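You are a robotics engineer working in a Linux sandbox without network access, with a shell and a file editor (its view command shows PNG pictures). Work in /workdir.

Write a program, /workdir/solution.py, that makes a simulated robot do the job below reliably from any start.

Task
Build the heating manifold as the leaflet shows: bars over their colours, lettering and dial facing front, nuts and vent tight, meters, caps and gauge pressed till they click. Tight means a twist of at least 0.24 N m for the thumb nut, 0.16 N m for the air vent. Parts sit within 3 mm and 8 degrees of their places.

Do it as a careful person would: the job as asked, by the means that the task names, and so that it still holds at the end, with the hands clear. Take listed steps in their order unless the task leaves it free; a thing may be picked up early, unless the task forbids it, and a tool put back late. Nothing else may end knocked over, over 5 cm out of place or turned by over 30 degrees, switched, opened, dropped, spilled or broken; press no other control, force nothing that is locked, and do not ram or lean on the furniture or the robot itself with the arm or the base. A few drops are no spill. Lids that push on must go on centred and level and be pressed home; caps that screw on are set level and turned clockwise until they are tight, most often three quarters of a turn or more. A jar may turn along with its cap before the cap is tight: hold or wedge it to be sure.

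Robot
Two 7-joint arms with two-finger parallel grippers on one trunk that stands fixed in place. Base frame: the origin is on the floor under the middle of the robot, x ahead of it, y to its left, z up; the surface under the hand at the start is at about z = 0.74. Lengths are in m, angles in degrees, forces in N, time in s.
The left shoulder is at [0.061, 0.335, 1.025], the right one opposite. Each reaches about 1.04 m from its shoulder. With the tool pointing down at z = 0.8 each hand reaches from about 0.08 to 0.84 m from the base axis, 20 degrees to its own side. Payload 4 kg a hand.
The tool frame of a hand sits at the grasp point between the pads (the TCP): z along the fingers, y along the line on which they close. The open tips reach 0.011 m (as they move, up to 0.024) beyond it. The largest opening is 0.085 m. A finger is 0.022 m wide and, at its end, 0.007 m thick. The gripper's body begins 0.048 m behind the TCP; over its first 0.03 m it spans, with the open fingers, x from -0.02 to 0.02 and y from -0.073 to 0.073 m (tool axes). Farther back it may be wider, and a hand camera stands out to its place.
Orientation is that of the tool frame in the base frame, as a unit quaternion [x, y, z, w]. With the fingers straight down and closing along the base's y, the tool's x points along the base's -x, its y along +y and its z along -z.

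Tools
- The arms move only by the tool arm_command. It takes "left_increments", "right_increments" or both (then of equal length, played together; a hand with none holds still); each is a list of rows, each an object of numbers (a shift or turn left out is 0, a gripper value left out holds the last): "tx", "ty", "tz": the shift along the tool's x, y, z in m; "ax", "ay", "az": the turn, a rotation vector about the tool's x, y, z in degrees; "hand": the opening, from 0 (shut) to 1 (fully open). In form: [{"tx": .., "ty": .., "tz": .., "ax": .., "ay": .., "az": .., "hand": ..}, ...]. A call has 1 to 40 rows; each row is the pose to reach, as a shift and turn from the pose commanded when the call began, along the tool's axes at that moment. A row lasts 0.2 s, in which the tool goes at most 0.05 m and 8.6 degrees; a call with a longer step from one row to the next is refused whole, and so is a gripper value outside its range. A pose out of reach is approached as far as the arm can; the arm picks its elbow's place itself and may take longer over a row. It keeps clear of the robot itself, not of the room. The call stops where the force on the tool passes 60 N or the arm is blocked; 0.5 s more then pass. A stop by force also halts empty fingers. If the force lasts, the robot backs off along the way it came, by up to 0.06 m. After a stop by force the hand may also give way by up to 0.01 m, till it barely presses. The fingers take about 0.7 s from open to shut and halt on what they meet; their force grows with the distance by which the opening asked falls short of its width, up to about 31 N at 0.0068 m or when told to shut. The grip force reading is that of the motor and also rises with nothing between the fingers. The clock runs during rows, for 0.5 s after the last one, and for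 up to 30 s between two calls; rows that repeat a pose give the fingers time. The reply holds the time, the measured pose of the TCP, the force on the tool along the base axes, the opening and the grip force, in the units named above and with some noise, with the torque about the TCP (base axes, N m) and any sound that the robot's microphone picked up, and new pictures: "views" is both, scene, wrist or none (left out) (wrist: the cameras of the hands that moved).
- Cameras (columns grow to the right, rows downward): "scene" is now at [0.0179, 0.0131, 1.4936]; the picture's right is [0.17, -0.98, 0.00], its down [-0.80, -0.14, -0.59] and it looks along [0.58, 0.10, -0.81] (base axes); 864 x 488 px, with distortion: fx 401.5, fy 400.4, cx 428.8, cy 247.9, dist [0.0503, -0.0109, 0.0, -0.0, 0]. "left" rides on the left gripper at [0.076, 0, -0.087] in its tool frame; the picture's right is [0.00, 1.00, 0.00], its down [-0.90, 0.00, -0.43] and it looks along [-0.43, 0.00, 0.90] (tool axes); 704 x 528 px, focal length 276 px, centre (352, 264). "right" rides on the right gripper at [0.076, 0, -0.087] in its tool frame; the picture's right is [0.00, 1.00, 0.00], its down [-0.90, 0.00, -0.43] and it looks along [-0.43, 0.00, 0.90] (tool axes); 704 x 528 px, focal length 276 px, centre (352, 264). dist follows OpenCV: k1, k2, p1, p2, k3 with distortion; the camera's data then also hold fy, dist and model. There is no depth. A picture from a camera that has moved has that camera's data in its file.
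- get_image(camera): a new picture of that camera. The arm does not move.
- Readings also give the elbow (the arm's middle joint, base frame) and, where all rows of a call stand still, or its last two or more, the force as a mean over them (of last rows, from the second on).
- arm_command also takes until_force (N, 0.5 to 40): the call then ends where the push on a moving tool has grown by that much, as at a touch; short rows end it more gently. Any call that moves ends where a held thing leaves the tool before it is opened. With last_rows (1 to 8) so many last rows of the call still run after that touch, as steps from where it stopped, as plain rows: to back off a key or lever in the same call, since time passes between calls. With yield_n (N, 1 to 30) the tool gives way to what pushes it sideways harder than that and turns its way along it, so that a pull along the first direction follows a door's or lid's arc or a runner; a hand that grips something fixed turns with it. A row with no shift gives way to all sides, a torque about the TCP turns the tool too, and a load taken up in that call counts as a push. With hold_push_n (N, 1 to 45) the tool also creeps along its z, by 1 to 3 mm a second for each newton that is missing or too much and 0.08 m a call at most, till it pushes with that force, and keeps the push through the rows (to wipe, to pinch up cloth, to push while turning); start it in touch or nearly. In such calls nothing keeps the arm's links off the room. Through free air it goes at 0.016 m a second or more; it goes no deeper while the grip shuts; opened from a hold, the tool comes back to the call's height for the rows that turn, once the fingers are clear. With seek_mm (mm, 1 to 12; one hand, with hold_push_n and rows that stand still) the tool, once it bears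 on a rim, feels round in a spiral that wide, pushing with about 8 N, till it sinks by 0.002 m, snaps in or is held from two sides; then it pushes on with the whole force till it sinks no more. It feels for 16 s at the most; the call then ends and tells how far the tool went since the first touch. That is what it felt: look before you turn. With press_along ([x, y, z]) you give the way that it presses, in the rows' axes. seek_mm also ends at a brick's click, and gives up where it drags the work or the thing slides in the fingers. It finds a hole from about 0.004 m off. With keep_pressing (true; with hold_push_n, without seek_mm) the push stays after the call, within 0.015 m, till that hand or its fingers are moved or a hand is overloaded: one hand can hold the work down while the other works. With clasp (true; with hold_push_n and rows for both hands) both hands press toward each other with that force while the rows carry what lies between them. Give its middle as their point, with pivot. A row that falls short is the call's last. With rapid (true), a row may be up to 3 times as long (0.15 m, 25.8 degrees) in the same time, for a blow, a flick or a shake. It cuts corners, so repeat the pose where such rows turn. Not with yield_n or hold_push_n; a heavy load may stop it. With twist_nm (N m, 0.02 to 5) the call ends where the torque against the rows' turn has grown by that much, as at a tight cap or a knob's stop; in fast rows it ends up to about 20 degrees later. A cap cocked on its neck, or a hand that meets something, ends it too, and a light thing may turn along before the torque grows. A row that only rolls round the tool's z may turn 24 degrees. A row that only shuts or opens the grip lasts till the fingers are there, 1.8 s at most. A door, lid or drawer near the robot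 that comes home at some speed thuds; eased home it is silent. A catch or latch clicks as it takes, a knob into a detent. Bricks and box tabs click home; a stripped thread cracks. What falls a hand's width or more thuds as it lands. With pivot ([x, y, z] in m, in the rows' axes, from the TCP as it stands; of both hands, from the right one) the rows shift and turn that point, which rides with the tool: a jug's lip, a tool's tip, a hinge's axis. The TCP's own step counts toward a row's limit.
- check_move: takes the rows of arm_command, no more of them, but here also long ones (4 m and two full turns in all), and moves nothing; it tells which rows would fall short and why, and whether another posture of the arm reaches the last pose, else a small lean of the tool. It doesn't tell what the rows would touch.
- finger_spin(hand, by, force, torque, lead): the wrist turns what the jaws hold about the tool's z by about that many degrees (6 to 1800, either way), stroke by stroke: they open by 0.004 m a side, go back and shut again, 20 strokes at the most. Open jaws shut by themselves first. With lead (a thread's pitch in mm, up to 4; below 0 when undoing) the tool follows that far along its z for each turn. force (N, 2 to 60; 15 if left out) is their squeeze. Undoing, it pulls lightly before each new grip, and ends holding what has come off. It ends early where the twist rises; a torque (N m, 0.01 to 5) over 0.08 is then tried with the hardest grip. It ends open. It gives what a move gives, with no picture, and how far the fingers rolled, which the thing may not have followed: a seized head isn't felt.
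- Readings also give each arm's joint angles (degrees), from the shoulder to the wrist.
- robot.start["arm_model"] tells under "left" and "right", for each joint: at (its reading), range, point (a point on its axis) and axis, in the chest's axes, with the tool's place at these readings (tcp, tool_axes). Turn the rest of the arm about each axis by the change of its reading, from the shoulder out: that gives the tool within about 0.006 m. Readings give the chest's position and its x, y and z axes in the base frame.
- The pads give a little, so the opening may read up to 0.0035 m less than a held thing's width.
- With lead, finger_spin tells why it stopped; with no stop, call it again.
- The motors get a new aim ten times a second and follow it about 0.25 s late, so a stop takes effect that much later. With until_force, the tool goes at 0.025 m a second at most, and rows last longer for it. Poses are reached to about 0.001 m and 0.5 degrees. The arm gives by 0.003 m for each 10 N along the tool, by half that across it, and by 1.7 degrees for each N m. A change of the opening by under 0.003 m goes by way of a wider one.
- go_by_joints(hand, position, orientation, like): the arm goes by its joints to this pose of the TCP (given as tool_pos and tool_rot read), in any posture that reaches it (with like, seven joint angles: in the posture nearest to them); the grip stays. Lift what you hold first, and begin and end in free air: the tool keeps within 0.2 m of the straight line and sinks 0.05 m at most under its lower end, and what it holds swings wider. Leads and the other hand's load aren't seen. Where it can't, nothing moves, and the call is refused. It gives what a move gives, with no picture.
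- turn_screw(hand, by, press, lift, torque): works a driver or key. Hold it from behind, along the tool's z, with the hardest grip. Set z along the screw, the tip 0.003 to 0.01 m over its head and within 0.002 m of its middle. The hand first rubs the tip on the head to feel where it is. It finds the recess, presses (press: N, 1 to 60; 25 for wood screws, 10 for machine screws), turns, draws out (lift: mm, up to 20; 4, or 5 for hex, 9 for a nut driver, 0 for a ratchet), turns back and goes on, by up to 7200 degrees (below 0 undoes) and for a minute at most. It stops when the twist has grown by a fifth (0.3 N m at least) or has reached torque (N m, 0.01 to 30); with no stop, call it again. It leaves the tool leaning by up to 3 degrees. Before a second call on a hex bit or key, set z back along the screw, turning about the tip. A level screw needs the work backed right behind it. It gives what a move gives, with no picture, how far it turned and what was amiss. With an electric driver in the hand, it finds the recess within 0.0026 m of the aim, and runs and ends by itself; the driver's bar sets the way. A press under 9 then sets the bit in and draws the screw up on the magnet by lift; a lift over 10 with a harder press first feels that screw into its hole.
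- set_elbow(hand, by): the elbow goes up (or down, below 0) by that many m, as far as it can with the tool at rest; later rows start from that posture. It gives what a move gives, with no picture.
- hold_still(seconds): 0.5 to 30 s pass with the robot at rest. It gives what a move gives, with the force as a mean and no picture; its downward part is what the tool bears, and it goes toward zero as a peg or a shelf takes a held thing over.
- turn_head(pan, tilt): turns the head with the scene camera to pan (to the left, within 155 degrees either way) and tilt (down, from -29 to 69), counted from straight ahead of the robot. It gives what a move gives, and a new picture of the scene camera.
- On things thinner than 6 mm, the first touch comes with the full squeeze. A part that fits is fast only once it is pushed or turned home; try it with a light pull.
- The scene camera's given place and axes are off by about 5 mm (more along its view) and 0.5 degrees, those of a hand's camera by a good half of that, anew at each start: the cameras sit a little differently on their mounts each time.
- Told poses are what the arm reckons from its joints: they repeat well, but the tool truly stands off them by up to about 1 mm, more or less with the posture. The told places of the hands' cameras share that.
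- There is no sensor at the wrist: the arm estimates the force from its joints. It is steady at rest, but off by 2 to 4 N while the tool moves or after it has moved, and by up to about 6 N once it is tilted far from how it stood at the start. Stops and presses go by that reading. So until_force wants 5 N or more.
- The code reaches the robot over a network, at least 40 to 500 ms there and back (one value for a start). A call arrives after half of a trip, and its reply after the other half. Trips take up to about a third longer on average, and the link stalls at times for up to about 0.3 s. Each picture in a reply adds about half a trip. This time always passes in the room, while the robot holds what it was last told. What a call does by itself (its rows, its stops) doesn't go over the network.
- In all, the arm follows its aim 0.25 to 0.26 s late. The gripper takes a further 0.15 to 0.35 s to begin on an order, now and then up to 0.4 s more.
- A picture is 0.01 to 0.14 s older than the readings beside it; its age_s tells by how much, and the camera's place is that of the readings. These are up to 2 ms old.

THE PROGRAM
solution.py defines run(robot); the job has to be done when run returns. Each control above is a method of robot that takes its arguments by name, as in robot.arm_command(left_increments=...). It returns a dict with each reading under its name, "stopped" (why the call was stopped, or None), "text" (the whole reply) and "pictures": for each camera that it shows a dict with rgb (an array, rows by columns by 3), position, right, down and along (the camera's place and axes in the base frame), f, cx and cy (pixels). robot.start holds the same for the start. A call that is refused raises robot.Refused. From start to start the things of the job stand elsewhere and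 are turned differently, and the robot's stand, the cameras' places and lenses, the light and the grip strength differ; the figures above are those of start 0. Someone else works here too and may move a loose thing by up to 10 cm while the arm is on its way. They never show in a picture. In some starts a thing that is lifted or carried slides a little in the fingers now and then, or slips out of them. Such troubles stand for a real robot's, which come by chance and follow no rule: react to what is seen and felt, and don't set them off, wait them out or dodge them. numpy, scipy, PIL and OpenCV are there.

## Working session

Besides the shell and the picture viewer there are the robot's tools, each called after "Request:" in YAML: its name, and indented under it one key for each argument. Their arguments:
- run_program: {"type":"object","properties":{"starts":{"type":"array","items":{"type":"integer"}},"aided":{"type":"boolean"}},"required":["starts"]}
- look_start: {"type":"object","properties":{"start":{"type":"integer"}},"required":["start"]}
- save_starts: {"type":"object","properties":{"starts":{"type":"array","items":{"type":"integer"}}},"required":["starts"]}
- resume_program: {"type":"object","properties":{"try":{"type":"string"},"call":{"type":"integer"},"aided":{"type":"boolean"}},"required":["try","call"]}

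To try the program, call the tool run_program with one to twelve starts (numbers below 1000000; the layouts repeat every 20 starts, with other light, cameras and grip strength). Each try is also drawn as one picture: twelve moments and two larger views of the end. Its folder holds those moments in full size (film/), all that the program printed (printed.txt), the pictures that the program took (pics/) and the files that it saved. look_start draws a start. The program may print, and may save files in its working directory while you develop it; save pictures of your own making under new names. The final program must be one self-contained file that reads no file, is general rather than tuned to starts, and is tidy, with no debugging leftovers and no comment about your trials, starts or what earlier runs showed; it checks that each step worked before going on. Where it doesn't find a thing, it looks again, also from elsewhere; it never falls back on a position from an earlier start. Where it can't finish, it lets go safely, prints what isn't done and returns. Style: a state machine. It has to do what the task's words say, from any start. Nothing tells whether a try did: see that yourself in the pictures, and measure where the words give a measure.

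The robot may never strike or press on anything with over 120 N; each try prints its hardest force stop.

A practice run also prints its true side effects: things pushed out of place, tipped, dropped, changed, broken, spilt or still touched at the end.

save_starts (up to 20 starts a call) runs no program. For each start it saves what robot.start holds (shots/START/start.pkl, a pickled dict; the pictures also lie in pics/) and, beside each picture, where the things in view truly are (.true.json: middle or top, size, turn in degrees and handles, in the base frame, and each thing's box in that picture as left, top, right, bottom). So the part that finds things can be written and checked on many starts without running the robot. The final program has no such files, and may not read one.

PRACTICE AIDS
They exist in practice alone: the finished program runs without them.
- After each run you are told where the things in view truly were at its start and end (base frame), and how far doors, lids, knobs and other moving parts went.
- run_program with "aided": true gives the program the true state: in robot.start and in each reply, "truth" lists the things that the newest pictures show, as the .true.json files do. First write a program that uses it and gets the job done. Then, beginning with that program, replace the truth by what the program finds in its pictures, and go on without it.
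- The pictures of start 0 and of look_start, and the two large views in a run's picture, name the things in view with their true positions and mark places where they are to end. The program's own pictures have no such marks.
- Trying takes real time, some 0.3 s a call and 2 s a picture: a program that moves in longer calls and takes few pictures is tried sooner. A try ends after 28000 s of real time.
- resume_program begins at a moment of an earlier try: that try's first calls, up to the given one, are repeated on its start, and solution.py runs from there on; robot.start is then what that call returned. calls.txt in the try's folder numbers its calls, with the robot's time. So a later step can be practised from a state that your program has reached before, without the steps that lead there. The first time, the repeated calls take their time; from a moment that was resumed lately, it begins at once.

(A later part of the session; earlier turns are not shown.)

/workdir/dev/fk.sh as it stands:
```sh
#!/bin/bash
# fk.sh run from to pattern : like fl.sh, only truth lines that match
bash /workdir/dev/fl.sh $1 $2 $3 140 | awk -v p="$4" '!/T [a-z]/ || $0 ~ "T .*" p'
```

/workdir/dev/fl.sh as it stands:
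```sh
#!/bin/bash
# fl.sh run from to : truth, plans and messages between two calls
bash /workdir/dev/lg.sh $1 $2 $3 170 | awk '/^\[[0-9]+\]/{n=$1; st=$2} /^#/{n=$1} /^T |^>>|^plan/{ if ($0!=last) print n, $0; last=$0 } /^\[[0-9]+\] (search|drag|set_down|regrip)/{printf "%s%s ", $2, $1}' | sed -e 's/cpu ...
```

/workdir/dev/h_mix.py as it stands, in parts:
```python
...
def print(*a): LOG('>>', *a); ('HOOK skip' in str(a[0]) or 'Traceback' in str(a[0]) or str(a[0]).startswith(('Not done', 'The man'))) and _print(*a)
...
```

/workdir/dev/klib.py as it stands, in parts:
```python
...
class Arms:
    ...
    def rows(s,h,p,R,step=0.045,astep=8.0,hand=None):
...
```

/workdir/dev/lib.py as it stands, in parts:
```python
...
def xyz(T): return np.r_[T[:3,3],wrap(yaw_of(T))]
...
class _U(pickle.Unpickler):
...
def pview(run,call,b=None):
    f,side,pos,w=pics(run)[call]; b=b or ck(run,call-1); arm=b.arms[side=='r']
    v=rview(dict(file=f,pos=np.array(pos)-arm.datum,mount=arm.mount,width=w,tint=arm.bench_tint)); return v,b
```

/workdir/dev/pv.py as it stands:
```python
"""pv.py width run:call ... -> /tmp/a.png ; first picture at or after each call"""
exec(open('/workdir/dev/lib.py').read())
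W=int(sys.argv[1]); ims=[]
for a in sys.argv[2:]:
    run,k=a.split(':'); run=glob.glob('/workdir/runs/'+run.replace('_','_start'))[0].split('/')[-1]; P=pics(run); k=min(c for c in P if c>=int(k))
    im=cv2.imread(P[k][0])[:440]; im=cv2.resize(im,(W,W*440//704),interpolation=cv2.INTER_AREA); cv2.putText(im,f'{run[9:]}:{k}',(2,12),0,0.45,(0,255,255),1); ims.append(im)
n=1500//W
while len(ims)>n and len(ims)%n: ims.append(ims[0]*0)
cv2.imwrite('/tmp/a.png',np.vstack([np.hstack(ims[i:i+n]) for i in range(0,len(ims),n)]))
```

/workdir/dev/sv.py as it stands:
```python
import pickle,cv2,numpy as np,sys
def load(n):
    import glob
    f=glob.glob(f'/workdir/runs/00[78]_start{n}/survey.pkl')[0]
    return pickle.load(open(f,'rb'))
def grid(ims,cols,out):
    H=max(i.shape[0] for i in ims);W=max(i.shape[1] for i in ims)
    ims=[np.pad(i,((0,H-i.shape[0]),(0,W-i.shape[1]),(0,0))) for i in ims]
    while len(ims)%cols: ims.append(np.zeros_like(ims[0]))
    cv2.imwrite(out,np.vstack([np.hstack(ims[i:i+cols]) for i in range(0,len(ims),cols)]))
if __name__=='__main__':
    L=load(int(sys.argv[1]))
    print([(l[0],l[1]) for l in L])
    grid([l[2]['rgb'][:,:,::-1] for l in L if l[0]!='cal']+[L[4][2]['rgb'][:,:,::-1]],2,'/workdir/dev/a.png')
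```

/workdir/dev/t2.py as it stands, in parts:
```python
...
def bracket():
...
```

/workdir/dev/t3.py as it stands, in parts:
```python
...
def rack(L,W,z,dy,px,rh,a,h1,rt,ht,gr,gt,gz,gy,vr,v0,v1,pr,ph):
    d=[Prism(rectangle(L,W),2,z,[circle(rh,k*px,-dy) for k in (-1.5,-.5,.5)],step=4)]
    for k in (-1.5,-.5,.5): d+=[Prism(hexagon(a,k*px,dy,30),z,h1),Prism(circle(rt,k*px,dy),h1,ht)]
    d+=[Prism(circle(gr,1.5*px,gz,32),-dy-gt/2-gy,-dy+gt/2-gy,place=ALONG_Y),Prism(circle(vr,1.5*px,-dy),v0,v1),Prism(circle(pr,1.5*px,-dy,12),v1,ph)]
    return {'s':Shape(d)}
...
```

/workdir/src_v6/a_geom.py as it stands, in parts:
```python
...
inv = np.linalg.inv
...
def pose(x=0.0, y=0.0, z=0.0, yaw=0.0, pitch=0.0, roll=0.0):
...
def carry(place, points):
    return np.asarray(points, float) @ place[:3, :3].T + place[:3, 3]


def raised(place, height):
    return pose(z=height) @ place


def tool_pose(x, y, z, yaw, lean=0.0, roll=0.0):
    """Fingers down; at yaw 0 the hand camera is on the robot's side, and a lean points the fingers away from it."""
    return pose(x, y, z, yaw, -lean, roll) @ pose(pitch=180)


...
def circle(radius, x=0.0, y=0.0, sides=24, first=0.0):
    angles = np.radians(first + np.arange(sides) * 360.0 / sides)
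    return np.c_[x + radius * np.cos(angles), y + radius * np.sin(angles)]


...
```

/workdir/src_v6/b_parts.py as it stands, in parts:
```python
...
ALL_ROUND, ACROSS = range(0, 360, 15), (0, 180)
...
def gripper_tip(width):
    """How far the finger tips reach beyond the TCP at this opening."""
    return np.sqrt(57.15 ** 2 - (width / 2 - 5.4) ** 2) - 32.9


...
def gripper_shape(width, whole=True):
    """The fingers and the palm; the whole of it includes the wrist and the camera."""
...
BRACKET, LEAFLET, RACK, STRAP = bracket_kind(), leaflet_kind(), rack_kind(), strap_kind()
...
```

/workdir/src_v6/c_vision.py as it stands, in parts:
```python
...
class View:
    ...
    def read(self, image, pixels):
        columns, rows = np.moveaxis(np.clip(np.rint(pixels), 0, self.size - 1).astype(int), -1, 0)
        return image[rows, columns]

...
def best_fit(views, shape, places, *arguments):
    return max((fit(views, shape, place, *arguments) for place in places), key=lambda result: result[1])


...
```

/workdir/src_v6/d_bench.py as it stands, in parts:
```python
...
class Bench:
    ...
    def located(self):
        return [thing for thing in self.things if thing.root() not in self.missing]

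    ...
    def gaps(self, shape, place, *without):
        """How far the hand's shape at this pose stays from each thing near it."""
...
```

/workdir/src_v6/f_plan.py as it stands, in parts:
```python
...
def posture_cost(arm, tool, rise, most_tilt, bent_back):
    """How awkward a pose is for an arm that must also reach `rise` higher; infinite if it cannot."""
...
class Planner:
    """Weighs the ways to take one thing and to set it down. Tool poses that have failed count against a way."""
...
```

```bash
cd /workdir; cat dev/lib.py | tail -40; cat > /tmp/t53.py <<'E'
exec(open('/workdir/dev/lib.py').read())
for n in (539,554,557,563):
    v,B=pview('034_start2',n); b=B.bench
    seeds=[pose(x,y,740,yaw) for x in (700,730,760) for y in (-260,-290,-420) for yaw in (-88,)]
    r=best_fit([v],RACK.shape,seeds,(10,10,0,5),16)
    print(n,xyz(b.rack.place).round(),xyz(r[0]).round(),r[1])
E
python3 /tmp/t53.py
```

```text
    else:
        t=frame((camera_place(p)@inv(MOUNT))[:3,:3],tool[:3,3])
        v=View(p,t@(MOUNT if mount is None else mount),[(gripper_shape(round(w),False),t)],tint); v.tool=t
    v.rgb=np.ascontiguousarray(p['rgb']); v.tag=tag; v.side=side
    return v
def xyz(T): return np.r_[T[:3,3],wrap(yaw_of(T))]
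def draw(view,items,scale=2,crop=None,blockers=()):
    im=cv2.resize(view.rgb[:,:,::-1],None,fx=scale,fy=scale,interpolation=cv2.INTER_CUBIC).copy(); U=[]
    for shape,place in items:
        if not shape.drawn: continue
        _,uv,_=view.outline(shape,inv(view.place)@place,blockers); U.append(uv)
        for u in (uv+0.5)*scale-0.5: cv2.circle(im,tuple(np.round(u*16).astype(int)),10,(0,255,0),-1,cv2.LINE_AA,4)
    if crop is not None and sum(map(len,U)):
        U=np.vstack(U); lo=np.maximum((U.min(0)-crop)*scale,0).astype(int); hi=((U.max(0)+crop)*scale).astype(int); im=im[lo[1]:hi[1],lo[0]:hi[0]]
    return im
def records(): return pickle.load(open('/workdir/dev/ds.pk','rb'))
def rview(r):
    p=json.load(open(r['file'][:-3]+'json')); p['rgb']=cv2.imread(r['file'])[:,:,::-1].copy()
    t=frame((camera_place(p)@inv(MOUNT))[:3,:3],r['pos'])
    v=View(p,t@r['mount'],[(gripper_shape(round(r['width']),False),t)],r['tint']); v.tool=t; v.rgb=p['rgb']; return v
def rbench(r):
    b=Bench(); b.missing=[]; b.leaflet=r['leaflet']; T=lambda g,h=None:[Thing(globals()[n],p.copy(),h) for n,p in r[g] if n!='STAND']
    b.bracket.place=r['manifold'][0][1]; b.things=[b.bracket]+T('manifold',b.bracket)[1:]+T('holders')+T('stock',b.rack)+T('loose'); return b
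class _U(pickle.Unpickler):
    def persistent_load(s,i): return None if i in('robot','reply') else KINDS[i]
def ck(run,call):
    """builder at the last checkpoint at or before a call"""
    fs=sorted((f for f in glob.glob(f'/workdir/runs/{run}/ck/*.pk') if int(os.path.basename(f)[:4])<=call),key=lambda f:(os.path.basename(f)[:4],os.path.getmtime(f)))
    B=_U(open(fs[-1],"rb")).load(); B.bench.mirages=getattr(B.bench,"mirages",[]); return B
def pics(run):
    """call -> (file, side, told position, width)"""
    d='/workdir/runs/'+run; fs=[f for f in sorted(glob.glob(d+'/pics/*.png'),key=lambda f:int(os.path.basename(f).split('_')[0])) if 'scene' not in f and not os.path.basename(f).startswith('000')]
    out={}
    for l in open(d+'/log.txt'):
        m=re.search(r"#(\d+) t\d+ arm_co (\w).*'views'.*-> (\[.*?\]) w([\d.]+)",l)
        if m: out[int(m[1])]=(fs[len(out)],m[2],eval(m[3]),float(m[4]))
    return out
def pview(run,call,b=None):
    f,side,pos,w=pics(run)[call]; b=b or ck(run,call-1); arm=b.arms[side=='r']
    v=rview(dict(file=f,pos=np.array(pos)-arm.datum,mount=arm.mount,width=w,tint=arm.bench_tint)); return v,b
539 [ 757. -422.  740.  -88.] [ 758. -421.  740.  -88.] 0.958261
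554 [ 757. -422.  740.  -88.] [ 703. -250.  740.  -88.] 0.92574394
557 [ 757. -422.  740.  -88.] [ 703. -250.  740.  -88.] 0.90944254
563 [ 757. -422.  740.  -88.] [ 703. -250.  740.  -88.] 0.92464966
```

```bash
cd /workdir; cat src/c_vision.py
```

```text
# ----------------------------------------------------------------------------
# Pictures: finding things by their colours and fitting shapes to their edges
# ----------------------------------------------------------------------------

def camera_place(picture):
    axes = Rotation.from_matrix(np.array([picture["right"], picture["down"], picture["along"]]).T)
    return frame(axes.as_matrix(), 1000 * np.array(picture["position"]))


class View:
    """A picture, the place of its camera, and the shapes that stand in the way, each with its pose."""

    def __init__(self, picture, place, blockers=(), bench_tint=None):
        self.place, self.blockers = place, list(blockers)
        self.focal = np.array([picture["f"], picture.get("fy", picture["f"])])
        self.centre = np.array([picture["cx"], picture["cy"]]) - 0.5
        self.dist = np.array(picture.get("dist", np.zeros(5)), float)
        rgb = np.float32(picture["rgb"])
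        self.size = np.array(rgb.shape[1::-1])
        self.lab = cv2.GaussianBlur(cv2.cvtColor(rgb / 255, cv2.COLOR_RGB2Lab), (0, 0), 0.6)
        logs = np.log(cv2.GaussianBlur(rgb, (0, 0), 0.7) + 4)
        tints = logs[..., ::2] - logs[..., 1:2]
        if bench_tint is None:
            pixels, shown = self.sees(carry(inv(place), dots(range(280, 700, 10), range(-500, 500, 10), [BENCH_Z])))
            bench_tint = np.median(self.read(tints, pixels[shown]), 0)
        self.bench_tint = bench_tint
        red, blue = np.moveaxis(tints - bench_tint, 2, 0)
        self.colours = {"bench": (abs(red) < 0.07) & (abs(blue) < 0.11),
                        "wood": (red > 0.06) & (red < 0.35) & (blue < 0.0),
                        "grey": (red < 0.03) & (red > -0.3) & (blue > 0.11) & (blue < 0.5),
                        "glass": (red < 0.2) & (blue > 0.06) & (blue < 0.5),
                        "blue": (blue > 0.5) | (red < -0.3) & (blue > 0.3),
                        "red": (red > 0.3) & (blue > -0.2),
                        "brass": blue < -0.25}
        self.light = self.lab[..., 0] / np.median(self.lab[..., 0][self.colours["bench"]])
        self.colours["black"] = self.colours["grey"] | self.colours["bench"] & (self.light < 0.45)

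    def read(self, image, pixels):
        columns, rows = np.moveaxis(np.clip(np.rint(pixels), 0, self.size - 1).astype(int), -1, 0)
        return image[rows, columns]

    def pixels(self, points):
        """Pixels of points given in the camera's frame."""
        flat = points[..., :2] / np.maximum(points[..., 2:], 1.0)
        if self.dist.any():
            r2 = np.minimum((flat ** 2).sum(-1, keepdims=True), 4.0)
            flat = flat * (1 + r2 * (self.dist[0] + r2 * (self.dist[1] + r2 * self.dist[4])))
        return self.centre + self.focal * flat

    def project(self, points):
        return self.pixels(carry(inv(self.place), points))

    def scale(self, place):
        """Pixels to the mm at this pose."""
        return self.focal[0] / norm(place[:3, 3] - self.place[:3, 3])

    def sees(self, points, blockers=()):
        """Pixels of points given in the camera's frame, and which of them are in plain sight."""
        pixels = self.pixels(points)
        shown = (points[:, 2] > 10) & (pixels > 3).all(1) & (pixels < self.size - 4).all(1)
        for shape, place in self.blockers + list(blockers):
            relative = inv(place) @ self.place
            shown[shown] = shape.entry(relative[:3, 3], carry(relative, points[shown]), 1.0) == 1
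        return pixels, shown

    def cover(self, shapes, grown=0):
        """The pixels that the shapes cover, grown by so many pixels."""
        mask = np.zeros(self.size[::-1], np.uint8)
        for shape, place in shapes:
            for prism in shape.prisms:
                corners = carry(inv(self.place) @ place, prism.corners)
                if corners[:, 2].min() > 5:
                    cv2.fillConvexPoly(mask, cv2.convexHull(np.int32(np.rint(self.pixels(corners)))), 1)
        return cv2.dilate(mask, cv2.getStructuringElement(cv2.MORPH_ELLIPSE, (2 * grown + 1,) * 2)) > 0

    def clear(self, shapes=()):
        """The pixels that neither the hands nor these shapes cover."""
        mask = ~self.cover(self.blockers, 4) & ~self.cover(shapes, 2)
        mask[[0, -1]] = mask[:, [0, -1]] = False
        return mask

    def outline(self, shape, relative, blockers=()):
        """The visible edge points of a shape at `relative` to the camera, their pixels and normals."""
        points, tangents = shape.edges(inv(relative)[:3, 3])
        pixels, shown = self.sees(carry(relative, points), blockers)
        points, tangents, pixels = points[shown], tangents[shown], pixels[shown]
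        run = self.pixels(carry(relative, points + 0.5 * tangents)) - pixels
        return points, pixels, run[:, ::-1] * [1, -1] / np.maximum(norm(run, axis=1), 1e-9)[:, None]

    def nearest_edges(self, pixels, normals, reach):
        """How far along each normal the picture has an edge, and how clear it is (0 to 1)."""
        steps = np.arange(-reach - 1, reach + 1.01, 0.5)
        spots = np.float32(pixels[:, None] + steps[None, :, None] * normals[:, None])
        profile = cv2.remap(self.lab, spots, None, cv2.INTER_LINEAR, borderMode=cv2.BORDER_REPLICATE)
        slope = norm(profile[:, 2:] - profile[:, :-2], axis=2)
        middle, steps = slope[:, 1:-1], steps[2:-2]
        peak = (middle >= slope[:, :-2]) & (middle >= slope[:, 2:])
        best = np.argmax(peak * middle * np.exp(-(steps / reach) ** 2), 1)
        rows = np.arange(len(best))
        a, b, c = slope[rows, best], slope[rows, best + 1], slope[rows, best + 2]
        offsets = steps[best] + 0.25 * (a - c) / np.minimum(a - 2 * b + c, -1e-6)
        return np.clip(offsets, -reach, reach), peak[rows, best] * b * b / (b * b + 9)


def align(shape, terms, spread, farthest, blockers=()):
    """Fit unknowns x so that the shape's edges lie on those of the pictures, up to `farthest` pixels off.

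    Each term is a view and a function of x that gives the shape's pose in its camera's frame.
    Returns x and the share of the edges that found a match.
    """
    x, weights = np.zeros(len(spread)), 1 / np.maximum(spread, 1e-4) ** 2
    for reach in [*farthest * 0.75 ** np.arange(np.log(1.7 / farthest) / np.log(0.75)), 1.5, 1.5]:
        slopes, offsets, clear = [], [], []
        for view, relative in terms:
            points, pixels, normals = view.outline(shape, relative(x), blockers)
            if len(points):
                offset, clearness = view.nearest_edges(pixels, normals, reach)
                shifts = [view.pixels(carry(relative(x + 0.01 * unit), points)) - pixels for unit in np.eye(len(x))]
                slopes.append((np.array(shifts) * normals).sum(2).T / 0.01)
                offsets.append(offset)
                clear.append(clearness)
        if sum(map(len, offsets)) < 12:
            return x, 0.0
        trust = np.concatenate([each * min(1, 50 / len(each)) for each in clear])
        slopes, offsets, clear = np.vstack(slopes), np.concatenate(offsets), np.concatenate(clear)
        step = np.zeros(len(x))
        for _ in range(6):
            weighted = slopes.T * (trust / (1 + ((offsets - slopes @ step) / (0.3 * reach)) ** 2))
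            step = np.linalg.solve(weighted @ slopes + np.diag(weights), weighted @ offsets - weights * x)
        x = x + step
    return x, np.mean(clear * (np.abs(offsets - slopes @ step) < 1.2))


def fit(views, shape, place, spread, reach, blockers=()):
    """The pose within about `reach` of `place` at which the shape matches best, and how well.

    `spread` tells how unsure x, y, z, yaw, pitch and roll are, in the shape's own axes.
    """
    terms = [(view, lambda x, start=inv(view.place) @ place: start @ pose(*x)) for view in views]
    x, quality = align(shape, terms, spread, max(4.0, reach * views[0].scale(place)), blockers)
    return place @ pose(*x), quality


def best_fit(views, shape, places, *arguments):
    return max((fit(views, shape, place, *arguments) for place in places), key=lambda result: result[1])


def colour_share(sights, colour, points):
    """For each row of points, the share that has this colour; a sight is a view and its clear pixels."""
    seen = hits = 0
    for view, clear in sights:
        pixels = view.project(points)
        shown = view.read(clear, pixels)
        seen, hits = seen + shown.sum(-1), hits + (shown & view.read(view.colours[colour], pixels)).sum(-1)
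    return hits / np.maximum(seen, 0.6 * points.shape[-2])


def candidates(sights, kind, rests, spots, least):
    """The best poses of a kind by its colours, trying each resting pose at each spot."""
    rows = []
    for number, rest in enumerate(rests):
        paint = [(colour, carry(rest, points)) for colour, points in kind.paint]
        chosen = spots[colour_share(sights, paint[0][0], spots[:, None] + paint[0][1][::5]) > least / 2]
        scores = np.mean([colour_share(sights, colour, chosen[:, None] + points) for colour, points in paint], 0)
        rows.append(np.c_[scores, np.full(len(scores), number), chosen + rest[:3, 3]][scores >= least])
    rows, places = np.vstack(rows), []
    while len(rows) and len(places) < 12:
        best = rows[np.argmax(rows[:, 0])]
        distances = norm(rows[:, 2:] - best[2:], axis=1)
        as_good = rows[(distances < 14) & (rows[:, 0] > best[0] - 0.02)]
        number = as_good[np.argmin(norm(as_good[:, 2:] - as_good[:, 2:].mean(0), axis=1)), 1]
        places.append(frame(rests[int(number)][:3, :3], as_good[as_good[:, 1] == number, 2:].mean(0)))
        rows = rows[distances > 0.7 * kind.shape.radius]
    return places


def feet_up(view, place):
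    """Whether the upper side of a strap shows the dark steps of its feet, from -1 to 1; 0 if no end is in sight."""
    votes = []
    for end in inv(view.place) @ place @ [pose(), pose(yaw=180)]:
        pixels, shown = view.sees(carry(end, dots(np.arange(50, 67, 0.5), (-5, 0, 5), [14])))
        light = view.read(view.light, pixels).reshape(-1, 3).mean(1)
        beside = np.minimum(np.maximum.accumulate(light), np.maximum.accumulate(light[::-1])[::-1])
        if shown.all() and inv(end)[0, 3] < 50:
            votes.append(np.clip((0.72 - (light / beside).min()) / 0.15, -1, 1))
    return max(votes, default=0.0)


def sense(view, kind, place):
    """How well the sides that face the camera look as they should, from -1 to 1; 0 if none does."""
    if kind in (STRAP, UPTURNED_STRAP):
        return feet_up(view, place) * (-1 if kind is STRAP else 1)
    votes = []
    for sign in kind.signs:
        face = inv(view.place) @ place @ sign.place
        facing = -face[:3, 2] @ face[:3, 3] / norm(face[:3, 3])
        pixels, shown = view.sees(carry(face, np.r_[hoops(4, 0), hoops(8, 0), hoops(sign.rim, 0)]))
        light = view.read(view.light, pixels)
        ratio = np.median(light[:16]) / (np.median(light[16:]) if sign.rim else 1)
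        if facing > 0.15 and shown.mean() > 0.8:
            margin = min(ratio - sign.least, sign.most - ratio)
            votes.append(min(1, (facing - 0.15) / 0.3) * np.clip(margin / 0.15, -1, 1))
    return np.mean(votes) if votes else 0.0


def stands_out(view, clear, kind, place):
    """How well the kind at this pose matches a patch of its colour with bare bench around it (0 to 1)."""
    scale = view.scale(place)
    inner, outer = (view.cover([(kind.shape, place)], int(grown)) for grown in (1.5 + scale, 3 + 3.5 * scale))
    ring = outer & ~inner
    bare = (ring & clear & view.colours["bench"]).sum() / max((ring & clear).sum(), 0.5 * ring.sum(), 1)
    colour, points = kind.paint[0]
    points = carry(place, points)[None]
    own, bench = (colour_share([(view, clear)], each, points)[0] for each in (colour, "bench"))
    return min(bare, (own + max(own, 1 - bench)) / 2)


class Scan:
    """A view made ready for rating many poses at once: how far off the known shapes are, and how its edges run."""

    def __init__(self, view, shapes):
        self.view, self.depth = view, np.full(view.size[::-1] // 2, 1000.0)
        for shape, place in view.blockers + shapes:
            rows, columns = np.nonzero(view.cover([(shape, place)], 2)[::2, ::2])
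            ends = 1000 * np.c_[(2 * np.c_[columns, rows] - view.centre) / view.focal, np.ones(len(rows))]
            relative = inv(place) @ view.place
            depths = 1000 * shape.entry(relative[:3, 3], carry(relative, ends), 0.5)
            self.depth[rows, columns] = np.minimum(self.depth[rows, columns], depths)
        self.depth = cv2.resize(self.depth, view.size, interpolation=cv2.INTER_NEAREST)
        self.depth[[0, -1]] = self.depth[:, [0, -1]] = 0
        down, right = np.gradient(view.lab, axis=(0, 1))
        squares = ((down - 1j * right) ** 2).sum(2)
        squares /= abs(squares) + 4
        self.grain = np.dstack([squares.real, squares.imag])    # the edges' direction, at twice its angle

    def sees(self, points):
        pixels = self.view.pixels(points)
        return pixels, points[..., 2] < self.view.read(self.depth, pixels)

    def colours(self, kind, places):
        """For each pose, the share of the kind's paint that is in sight, and the share that looks as it should."""
        relative, seen, hits = inv(self.view.place) @ places, 0, 0
        paint = [(colour, points[::len(points) // 12 + 1]) for colour, points in kind.paint if colour != "bench"]
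        for colour, points in paint:
            pixels, shown = self.sees(points @ relative[:, :3, :3].transpose(0, 2, 1) + relative[:, None, :3, 3])
            seen = seen + shown.mean(1)
            hits = hits + (shown & self.view.read(self.view.colours[colour], pixels)).mean(1)
        return np.array([seen, hits]) / len(paint)

    def edges(self, shape, places, blur):
        """The same for the shape's edges, which may be off by about `blur` pixels."""
        relative, some = inv(self.view.place) @ places, slice(None, None, len(shape.points) // 250 + 1)
        turns, shifts = relative[:, :3, :3], relative[:, :3, 3]
        owners, numbers = np.nonzero(shape.facing(-np.einsum("kij,ki->kj", turns, shifts), some))
        points, runs = (np.einsum("kij,kj->ki", turns[owners], each[some][numbers])
                        for each in (shape.points, shape.tangents))
        pixels, shown = self.sees(points + shifts[owners])
        runs = self.view.pixels(points + shifts[owners] + runs) - pixels
        angles = 2 * np.arctan2(runs[:, 1], runs[:, 0])
        grain = self.view.read(cv2.GaussianBlur(self.grain, (0, 0), blur), pixels) * np.hypot(1, 0.6 * blur)
        hits = np.clip(grain[:, 0] * np.cos(angles) + grain[:, 1] * np.sin(angles), -0.2, 1)
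        sums = np.array([np.bincount(owners, each, len(places)) for each in (shown, shown * hits)])
        return sums / np.bincount(owners)


def scattered(random, count, shift, turn):
    """Random poses with these spreads of position and of yaw, pitch and roll."""
    places = np.tile(np.eye(4), (count, 1, 1))
    places[:, :3, :3] = Rotation.from_euler("ZYX", random.normal(0, turn, (count, 3)), degrees=True).as_matrix()
    places[:, :3, 3] = random.normal(0, shift, (count, 3))
    return places


def hunt(scans, kind, spots):
    """The poses of any tilt at which a kind may lie, by random trials from the spots that close in on the best."""
    def share(ratings):
        seen, hits = np.sum(ratings, 0)
        return hits / np.maximum(seen, 0.75 * len(scans))

    def rate(places, blur=0):
        places = places @ inv(middle)
        colours = share([scan.colours(kind, places) for scan in scans])
        return colours + (2 * share([scan.edges(kind.shape, places, blur) for scan in scans]) if blur else 0)

    random, middle, size = np.random.default_rng(0), kind.shape.middle, np.ptp(kind.shape.corners, axis=0)
    swing = 120 / np.maximum(np.roll(size, 1), np.roll(size, -1))[::-1]
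    places = scattered(random, len(spots), 0, (999, 12, 999) if size[0] > 100 else 999)
    places[:, :3, 3] = spots
    scores = rate(places)
    rounds = [(400, 2.5, 3), (250, 2, 3), (150, 2, 2), (100, 1.5, 2), (60, 1, 1.4), (40, 1, 1), (30, 0.6, 1)]
    if size[0] > 200:
        rounds = [(2000, 12, 0), (1500, 9, 0), (1000, 6, 0), (700, 4, 3)] + rounds
    else:
        places = places[scores > min(0.6, np.quantile(scores, 0.998))][:20000]
        scores = rate(places, 3)
    for count, step, blur in rounds:
        places = places[np.argsort(-scores)[:count]]
        changes = scattered(random, 16 * len(places), step, step * swing).reshape(-1, 16, 4, 4)
        changes[:, 0] = np.eye(4)
        trials = places[:, None] @ changes
        rated = rate(trials.reshape(-1, 4, 4), blur).reshape(-1, 16)
        places, scores = trials[np.arange(len(trials)), rated.argmax(1)], rated.max(1)
    distinct = []
    for place in places[np.argsort(-scores)]:
        if len(distinct) < 4 and not any(norm((place - other)[:3, 3]) < 8 and tilt_of(inv(other) @ place) < 37
                                         for other in distinct):
            distinct.append(place)
    return [place @ inv(middle) for place in distinct]
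```

```bash
cd /workdir; grep -n "HOOK" runs/034_start8/log.txt | head -20; cat /tmp/t34.py; cat /tmp/t51.py
```

```text
222:>> HOOK drop strap 1 [499.0, 188.0, 865.0]
398:>> HOOK drop thumb nut 2 [580.0, 127.0, 884.0]
610:>> HOOK drop insert 2 [430.0, 45.0, 887.0]
936:>> HOOK skip insert 2 tries
1007:>> HOOK drop cap 1 [479.0, -73.0, 878.0]
1103:>> HOOK drop cap 3 [500.0, -110.0, 866.0]
1276:>> HOOK drop air vent [616.0, -147.0, 821.0]
1618:>> HOOK drop meter 1 [465.0, -70.0, 888.0]
1924:>> HOOK drop meter 3 [524.0, 5.0, 897.0]
"""debug find_perched at an examine: run call"""
exec(open('/workdir/dev/lib.py').read())
run,n=sys.argv[1],int(sys.argv[2])
B=_U(open(glob.glob(f'/workdir/runs/{run}/ck/{n:04d}_examine.pk')[0],'rb')).load(); b=B.bench
part,spot=B.suspect.kind.part,B.suspect.middle(); print(part.name,B.suspect.kind.name,spot,tilt_of(B.suspect.place))
calls=[c for c in pics(run) if c>n][:3]; views=[pview(run,c,B)[0] for c in calls]
known=b.shapes(); solids=known+[(LEAFLET.shape,b.leaflet)]; scans=[Scan(v,solids) for v in views]; reach=30
spots = np.random.default_rng(0).uniform((-reach, -reach, 0), (reach, reach, 1), (1000 * reach, 3)) + [*spot[:2], 0]
tops = cv2.dilate(b.relief(), np.ones((9, 9)))[tuple(cells(spots).T[::-1])] + 35
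spots[:, 2] = BENCH_Z + 8 + spots[:, 2] * (tops - BENCH_Z - 8)
res=[]
for seed in hunt(scans,part,spots)+[B.suspect.upright_frame()]:
    place, quality = fit_part(views, part, seed, (3, 3, 3, 10 * bool(part.repeat), 10, 10), known)
    seen, hits = np.array([scan.colours(part, place[None])[:, 0] for scan in scans]).T
    skin, thing = carry(place, part.shape.skin), resting(part, place)
    gaps=[skin[:, 2].min() - BENCH_Z]+[shape.gap(carry(inv(where), skin)).min() for shape, where in solids]
    k=np.argmin(gaps)
    print('q%.2f c%.2f'%(quality,hits.sum()/max(seen.sum(),.5)),seen,'gap %.1f'%gaps[k],(['bench']+[t.kind.name for t in b.located()]+['leaflet'])[k],thing.kind.name,thing.middle().round(),round(tilt_of(thing.place)))
    res.append((quality*hits.sum()/max(seen.sum(),.5),place))
best=max(res,key=lambda r:r[0])[1]
cv2.imwrite('/tmp/a.png',np.vstack([cv2.resize(draw(v,[(part.shape,best)],2,40,known),(700,int(700*draw(v,[(part.shape,best)],2,40,known).shape[0]/draw(v,[(part.shape,best)],2,40,known).shape[1]))) for v in views[:2]]))
exec(open('/workdir/dev/lib.py').read())
for a in sys.argv[1:]:
    run,n=a.split(':'); run=run.replace('_','_start')
    B=_U(open(glob.glob(f'/workdir/runs/{run}/ck/{int(n):04d}_choose.pk')[0],'rb')).load(); b=B.bench
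    B.job=next(j for j in B.jobs if not j.done); taken=[j.thing for j in B.jobs]
    for thing in [t for t in b.located() if t.kind.part is B.job.kind and t not in taken]:
        t=time.time(); p=B.plan_move(thing,B.arms)
        print(a,B.job.name,thing.kind.name,thing.middle().round(),round(tilt_of(thing.place)),'%.1fs'%(time.time()-t),end=' ')
        if p:
            pl=Planner(b,B.arms,thing,[])
            print(p.arm.side,'askew',p.askew,'w',p.grip.width,p.grip.opening,'rough',p.rough,'tool',p.arm.coordinates(p.tool()).round(),'crowd %.0f'%pl.crowding(p.grip,p.tool()),'goal',p.goal[:3,3].round(),round(tilt_of(p.goal)),p.arm.coordinates(p.goal@p.grip.place).round(),p.result and round(tilt_of(p.result.place)))
        else: print(None)
```

```bash
cd /workdir; n=$(sed -n 610p runs/034_start8/log.txt >/dev/null; awk 'NR<610 && /^ +#[0-9]+/{n=substr($1,2)} END{print n}' runs/034_start8/log.txt); echo $n; bash dev/fk.sh 034_start8 $n $((n+190)) insert | cut -c1-170 | head -60; python3 /tmp/t51.py 034_9:431 034_10:527
```

```text
268
#268 >> HOOK drop insert 2 [430,45,887]
#268 >> insert 2: slip
search[271] #277 >> hunt 130 insert s0.55  [554,38,842] 25
#285 >> hunt 30 insert s0.62  [568,41,826] 17
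[285] plan left insert [566,45,811,165,16] 138 lean 16 RELAY insert[350,130,740,-180,0] 
#288 plan left insert [565,45,811,-171,16] 161 lean 12 RELAY insert[350,130,740,-180,0] 
#293 >> insert 2: the fingers are 0 mm apart,and not on the part
[293] >> insert 2: the insert is not where it was
search[297] #302 >> hunt 130 insert s0.60  [567,42,824] 21
#308 >> hunt 30 insert s0.47  [569,43,827] 14
[308] plan left insert [566,45,812,85,14] 114 lean 14 RELAY insert[350,130,740,120,0] 
#312 plan left insert [566,44,812,109,14] 78 lean 9 RELAY insert[350,130,740,-180,0] 
#317 >> insert 2: the fingers are 0 mm apart,and not on the part
[317] >> insert 2: the insert is not where it was
search[321] #326 >> hunt 130 insert s0.52  [567,40,828] 20
#333 >> hunt 30 insert s0.45  [567,41,822] 8
[333] plan left insert [567,42,807,71,7] 221 lean -5 RELAY insert[350,130,740,0,0] 
#335 plan left insert [569,43,807,93,7] 184 lean -1 RELAY insert[350,130,740,60,0] 
#340 >> insert 2: the fingers are 0 mm apart,and not on the part
[340] >> insert 2: the insert is not where it was
search[344] #348 >> hunt 130 insert s0.46  [450,-54,829] 38
#360 >> hunt 30 insert s0.43  [486,-26,826] 10
[360] plan left insert [488,-25,810,143,9] 113 lean -0 RELAY insert[350,130,740,-180,0] 
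#366 plan left insert [490,-26,811,121,9] 152 lean 4 RELAY insert[350,130,740,120,0] 
#371 >> insert 2: the fingers are 0 mm apart,and not on the part
[371] >> insert 2: the insert is not where it was
search[375] #379 >> hunt 130 insert s0.55  [566,39,832] 13
#391 >> hunt 30 insert s0.36  upside down [567,40,833] 12
[391] plan left insert upside down [566,39,818,-134,11] 225 lean 12 RELAY insert upside down[350,140,740,150,0] 
#395 >> insert 2: the insert upside down is not where it was
#395 plan left insert upside down [566,39,818,-134,11] 225 lean 12 RELAY insert upside down[350,140,740,150,0] 
search[395] #400 >> hunt 130 insert s0.42  upside down [569,40,835] 14
#406 >> hunt 30 insert s0.35  upside down [569,39,833] 15
[406] plan left insert upside down [570,38,818,-31,15] 148 lean -15 RELAY insert upside down[350,140,740,0,0] 
#410 plan left insert upside down [569,40,817,-32,15] 147 lean -15 RELAY insert upside down[350,140,740,-90,0] 
#417 >> insert 2: stopped in row 4 : the held thing left the tool
search[420] #424 >> hunt 130 insert s0.51  [452,-53,835] 35
#437 >> hunt 30 insert s0.41  [448,-54,827] 14
[437] plan left insert [446,-50,812,66,13] 95 lean 13 RELAY insert[350,130,740,120,0] 
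#443 plan left insert [447,-54,811,43,13] 193 lean 1 RELAY insert[350,130,740,0,0] 
#449 >> insert 2: the fingers are 0 mm apart,and not on the part
[449] >> insert 2: the insert is not where it was
#453 >> HOOK skip insert 2 tries
[453] plan right insert [683,-344,740,55,0] 206 lean -20  
#455 plan right insert [683,-345,740,57,0] 208 lean -20  
034_9:431 air vent air vent on its side [565. 137. 766.] 5 40.4s None
034_10:527 meter 3 meter on its side [ 647. -116.  762.] 1 47.6s None
```

```bash
cd /workdir; python3 dev/pv.py 500 034_8:271 034_8:280 034_8:288 034_9:427 034_9:431 034_10:523 034_10:527 034_8:302 034_8:308
```

```text
(no output)
```

View /tmp/a.png

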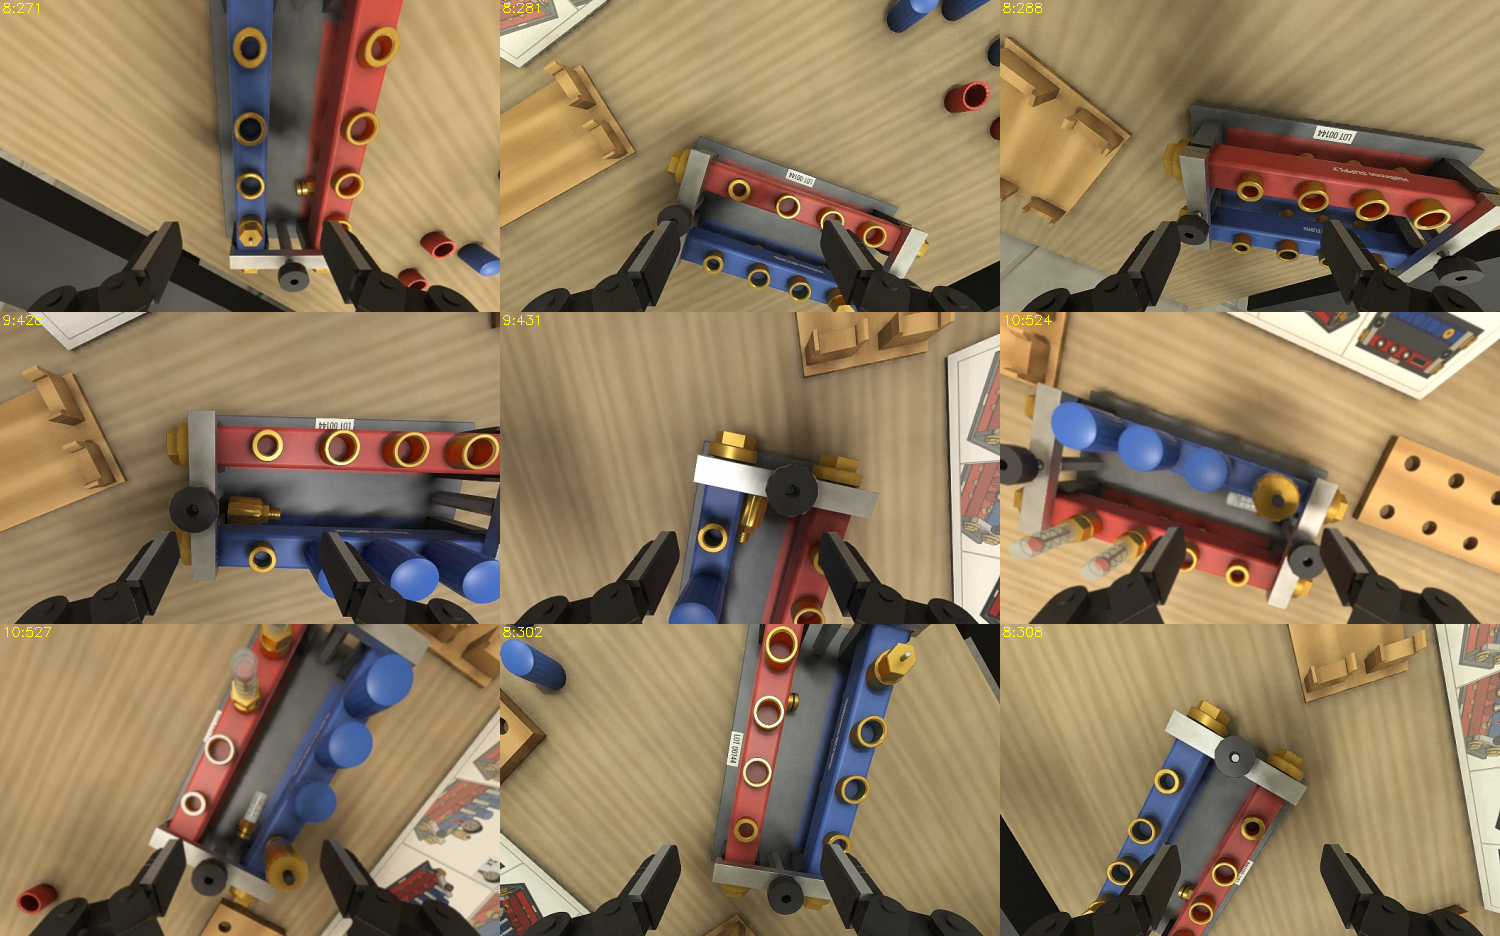

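```bash
cd /workdir; cat > /tmp/t54.py <<'E'
exec(open('/workdir/dev/lib.py').read())
for a in sys.argv[1:]:
    run,n=a.split(':'); run=run.replace('_','_start')
    B=_U(open(glob.glob(f'/workdir/runs/{run}/ck/{int(n):04d}_choose.pk')[0],'rb')).load(); b=B.bench
    B.job=next(j for j in B.jobs if not j.done); taken=[j.thing for j in B.jobs]
    thing=[t for t in b.located() if t.kind.part is B.job.kind and t not in taken][0]
    P=Planner(b,B.arms,thing,[]); kind,place=thing.kind,thing.place; br=inv(b.bracket.place)
    print(a,kind.name,xyz(br@place).round(),'own gap',b.gaps(kind.shape,raised(place,3),thing).min())
    for d in (25,45):
        print(d,[(carry(br,(pose(*s)@place)[:3,3])[:2].round().tolist(),round(min(b.gaps(kind.shape,raised(place+sh*(pose(*s)@place-place),3),thing).min() for sh in (.5,1)),1)) for s in circle(d,sides=12)])
    for x in (0,-12,12,-24,24):
        top = pose(*kind.paint[0][1].mean(0)[:2], kind.shape.corners[:, 2].max())@pose(x); rows=[]
        for yaw,lean,roll in itertools.product(ALL_ROUND,(0,14,-14,27,-27),(0,14,-14,27,-27)):
            tool=place@top @ tool_pose(0, 0, 1 + np.hypot(lean, roll) / 6, yaw, lean, roll) @ pose(z=-gripper_tip(0))
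            g=b.gaps(gripper_shape(0),tool,thing).min()
            rows.append((round(g,1),yaw,lean,roll,[round(min(999,posture_cost(arm,tool,15,8,False))) for arm in B.arms] if g>-3 else 0))
        print(x,carry(br,(place@top)[:3,3]).round(),sorted(rows,reverse=True)[:5])
E
python3 /tmp/t54.py 034_9:431 034_10:527 | sed 's/np.float64//g'
```

```text
034_9:431 air vent on its side [ 93.  18.  12. 175.] own gap 0.5490831610413025
25 [([103.0, -5.0], (-4.7)), ([113.0, 3.0], (-11.8)), ([118.0, 15.0], (-8.2)), ([116.0, 28.0], (-12.6)), ([108.0, 38.0], (-8.9)), ([96.0, 43.0], (-5.8)), ([83.0, 41.0], (-2.5)), ([73.0, 33.0], (-2.5)), ([68.0, 21.0], (-0.7)), ([70.0, 8.0], (3.0)), ([78.0, -2.0], (4.0)), ([90.0, -7.0], (1.2))]
45 [([111.0, -23.0], (-11.4)), ([129.0, -9.0], (-13.0)), ([138.0, 12.0], (-8.2)), ([135.0, 35.0], (-12.5)), ([120.0, 54.0], (-8.9)), ([99.0, 63.0], (-7.8)), ([76.0, 60.0], (-2.5)), ([57.0, 45.0], (-7.0)), ([49.0, 24.0], (-1.5)), ([52.0, 1.0], (4.0)), ([66.0, -18.0], (2.1)), ([87.0, -27.0], (-1.9))]
0 [93. 21. 41.] [((-1.8), 210, 27, 27, [1, 27]), ((-1.8), 30, -27, -27, [4, 25]), ((-2.0), 285, 27, -27, [0, 3]), ((-2.0), 105, -27, 27, [999, 999]), ((-2.1), 180, 0, 27, [2, 999])]
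-12 [105.  19.  41.] [((-2.6), 270, 27, -27, [1, 4]), ((-2.6), 90, -27, 27, [999, 999]), ((-2.9), 195, 27, 27, [1, 6]), ((-2.9), 15, -27, -27, [4, 4]), ((-3.0), 210, 27, 14, [1, 6])]
12 [81. 22. 41.] [((-3.1), 285, 27, -27, 0), ((-3.1), 180, -14, 27, 0), ((-3.1), 105, -27, 27, 0), ((-3.1), 0, 14, -27, 0), ((-3.2), 180, 0, 27, 0)]
-24 [117.  18.  42.] [((-2.7), 345, -27, -27, [3, 5]), ((-3.0), 180, 27, 14, [2, 999]), ((-3.0), 0, -27, -14, [4, 4]), ((-3.5), 330, -14, -27, 0), ((-4.0), 315, -14, -27, 0)]
24 [69. 23. 41.] [((-4.1), 285, 27, -27, 0), ((-4.1), 105, -27, 27, 0), ((-4.2), 195, 27, 27, 0), ((-4.2), 180, -14, 27, 0), ((-4.2), 15, -27, -27, 0)]
034_10:527 meter on its side [63. 13. 12.  5.] own gap 1.1907778881869575
25 [([64.0, 38.0], (1.2)), ([52.0, 35.0], (0.3)), ([42.0, 27.0], (1.2)), ([38.0, 14.0], (1.2)), ([41.0, 2.0], (1.2)), ([50.0, -8.0], (1.2)), ([63.0, -12.0], (1.2)), ([75.0, -9.0], (1.2)), ([85.0, 0.0], (-5.0)), ([88.0, 12.0], (-1.8)), ([86.0, 25.0], (-7.6)), ([77.0, 35.0], (0.8))]
45 [([65.0, 58.0], (1.2)), ([42.0, 53.0], (-6.8)), ([25.0, 37.0], (-7.0)), ([18.0, 15.0], (1.2)), ([24.0, -8.0], (1.2)), ([40.0, -25.0], (1.2)), ([62.0, -32.0], (1.2)), ([84.0, -26.0], (-6.9)), ([102.0, -11.0], (-6.2)), ([108.0, 12.0], (-5.2)), ([103.0, 34.0], (-8.2)), ([87.0, 51.0], (-8.7))]
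0 [55. 12. 36.] [((5.4), 270, -14, 0, [2, 0]), ((5.4), 90, 14, 0, [6, 999]), ((5.2), 270, -14, 14, [1, 1]), ((5.2), 90, 14, -14, [6, 999]), ((4.7), 255, -14, 0, [1, 1])]
-12 [43. 11. 35.] [((6.1), 255, -14, 0, [1, 1]), ((6.1), 75, 14, 0, [999, 5]), ((3.6), 285, -14, 0, [3, 0]), ((3.6), 105, 14, 0, [5, 999]), ((3.3), 270, -14, 0, [2, 0])]
12 [67. 13. 36.] [((4.3), 270, -14, 14, [2, 1]), ((4.3), 90, 14, -14, [7, 999]), ((3.8), 255, -27, 14, [999, 3]), ((3.8), 75, 27, -14, [999, 4]), ((2.2), 255, -14, 14, [1, 1])]
-24 [31. 10. 35.] [((6.5), 255, -14, 0, [1, 1]), ((6.5), 75, 14, 0, [999, 5]), ((5.7), 255, -14, -14, [3, 0]), ((5.7), 75, 14, 14, [7, 999]), ((3.7), 270, -14, 0, [1, 0])]
24 [79. 14. 36.] [((3.8), 270, -14, 27, [2, 2]), ((3.8), 90, 14, -27, [999, 5]), ((3.6), 270, -14, 14, [2, 1]), ((3.6), 90, 14, -14, [7, 999]), ((3.4), 255, -27, 14, [999, 3])]
```

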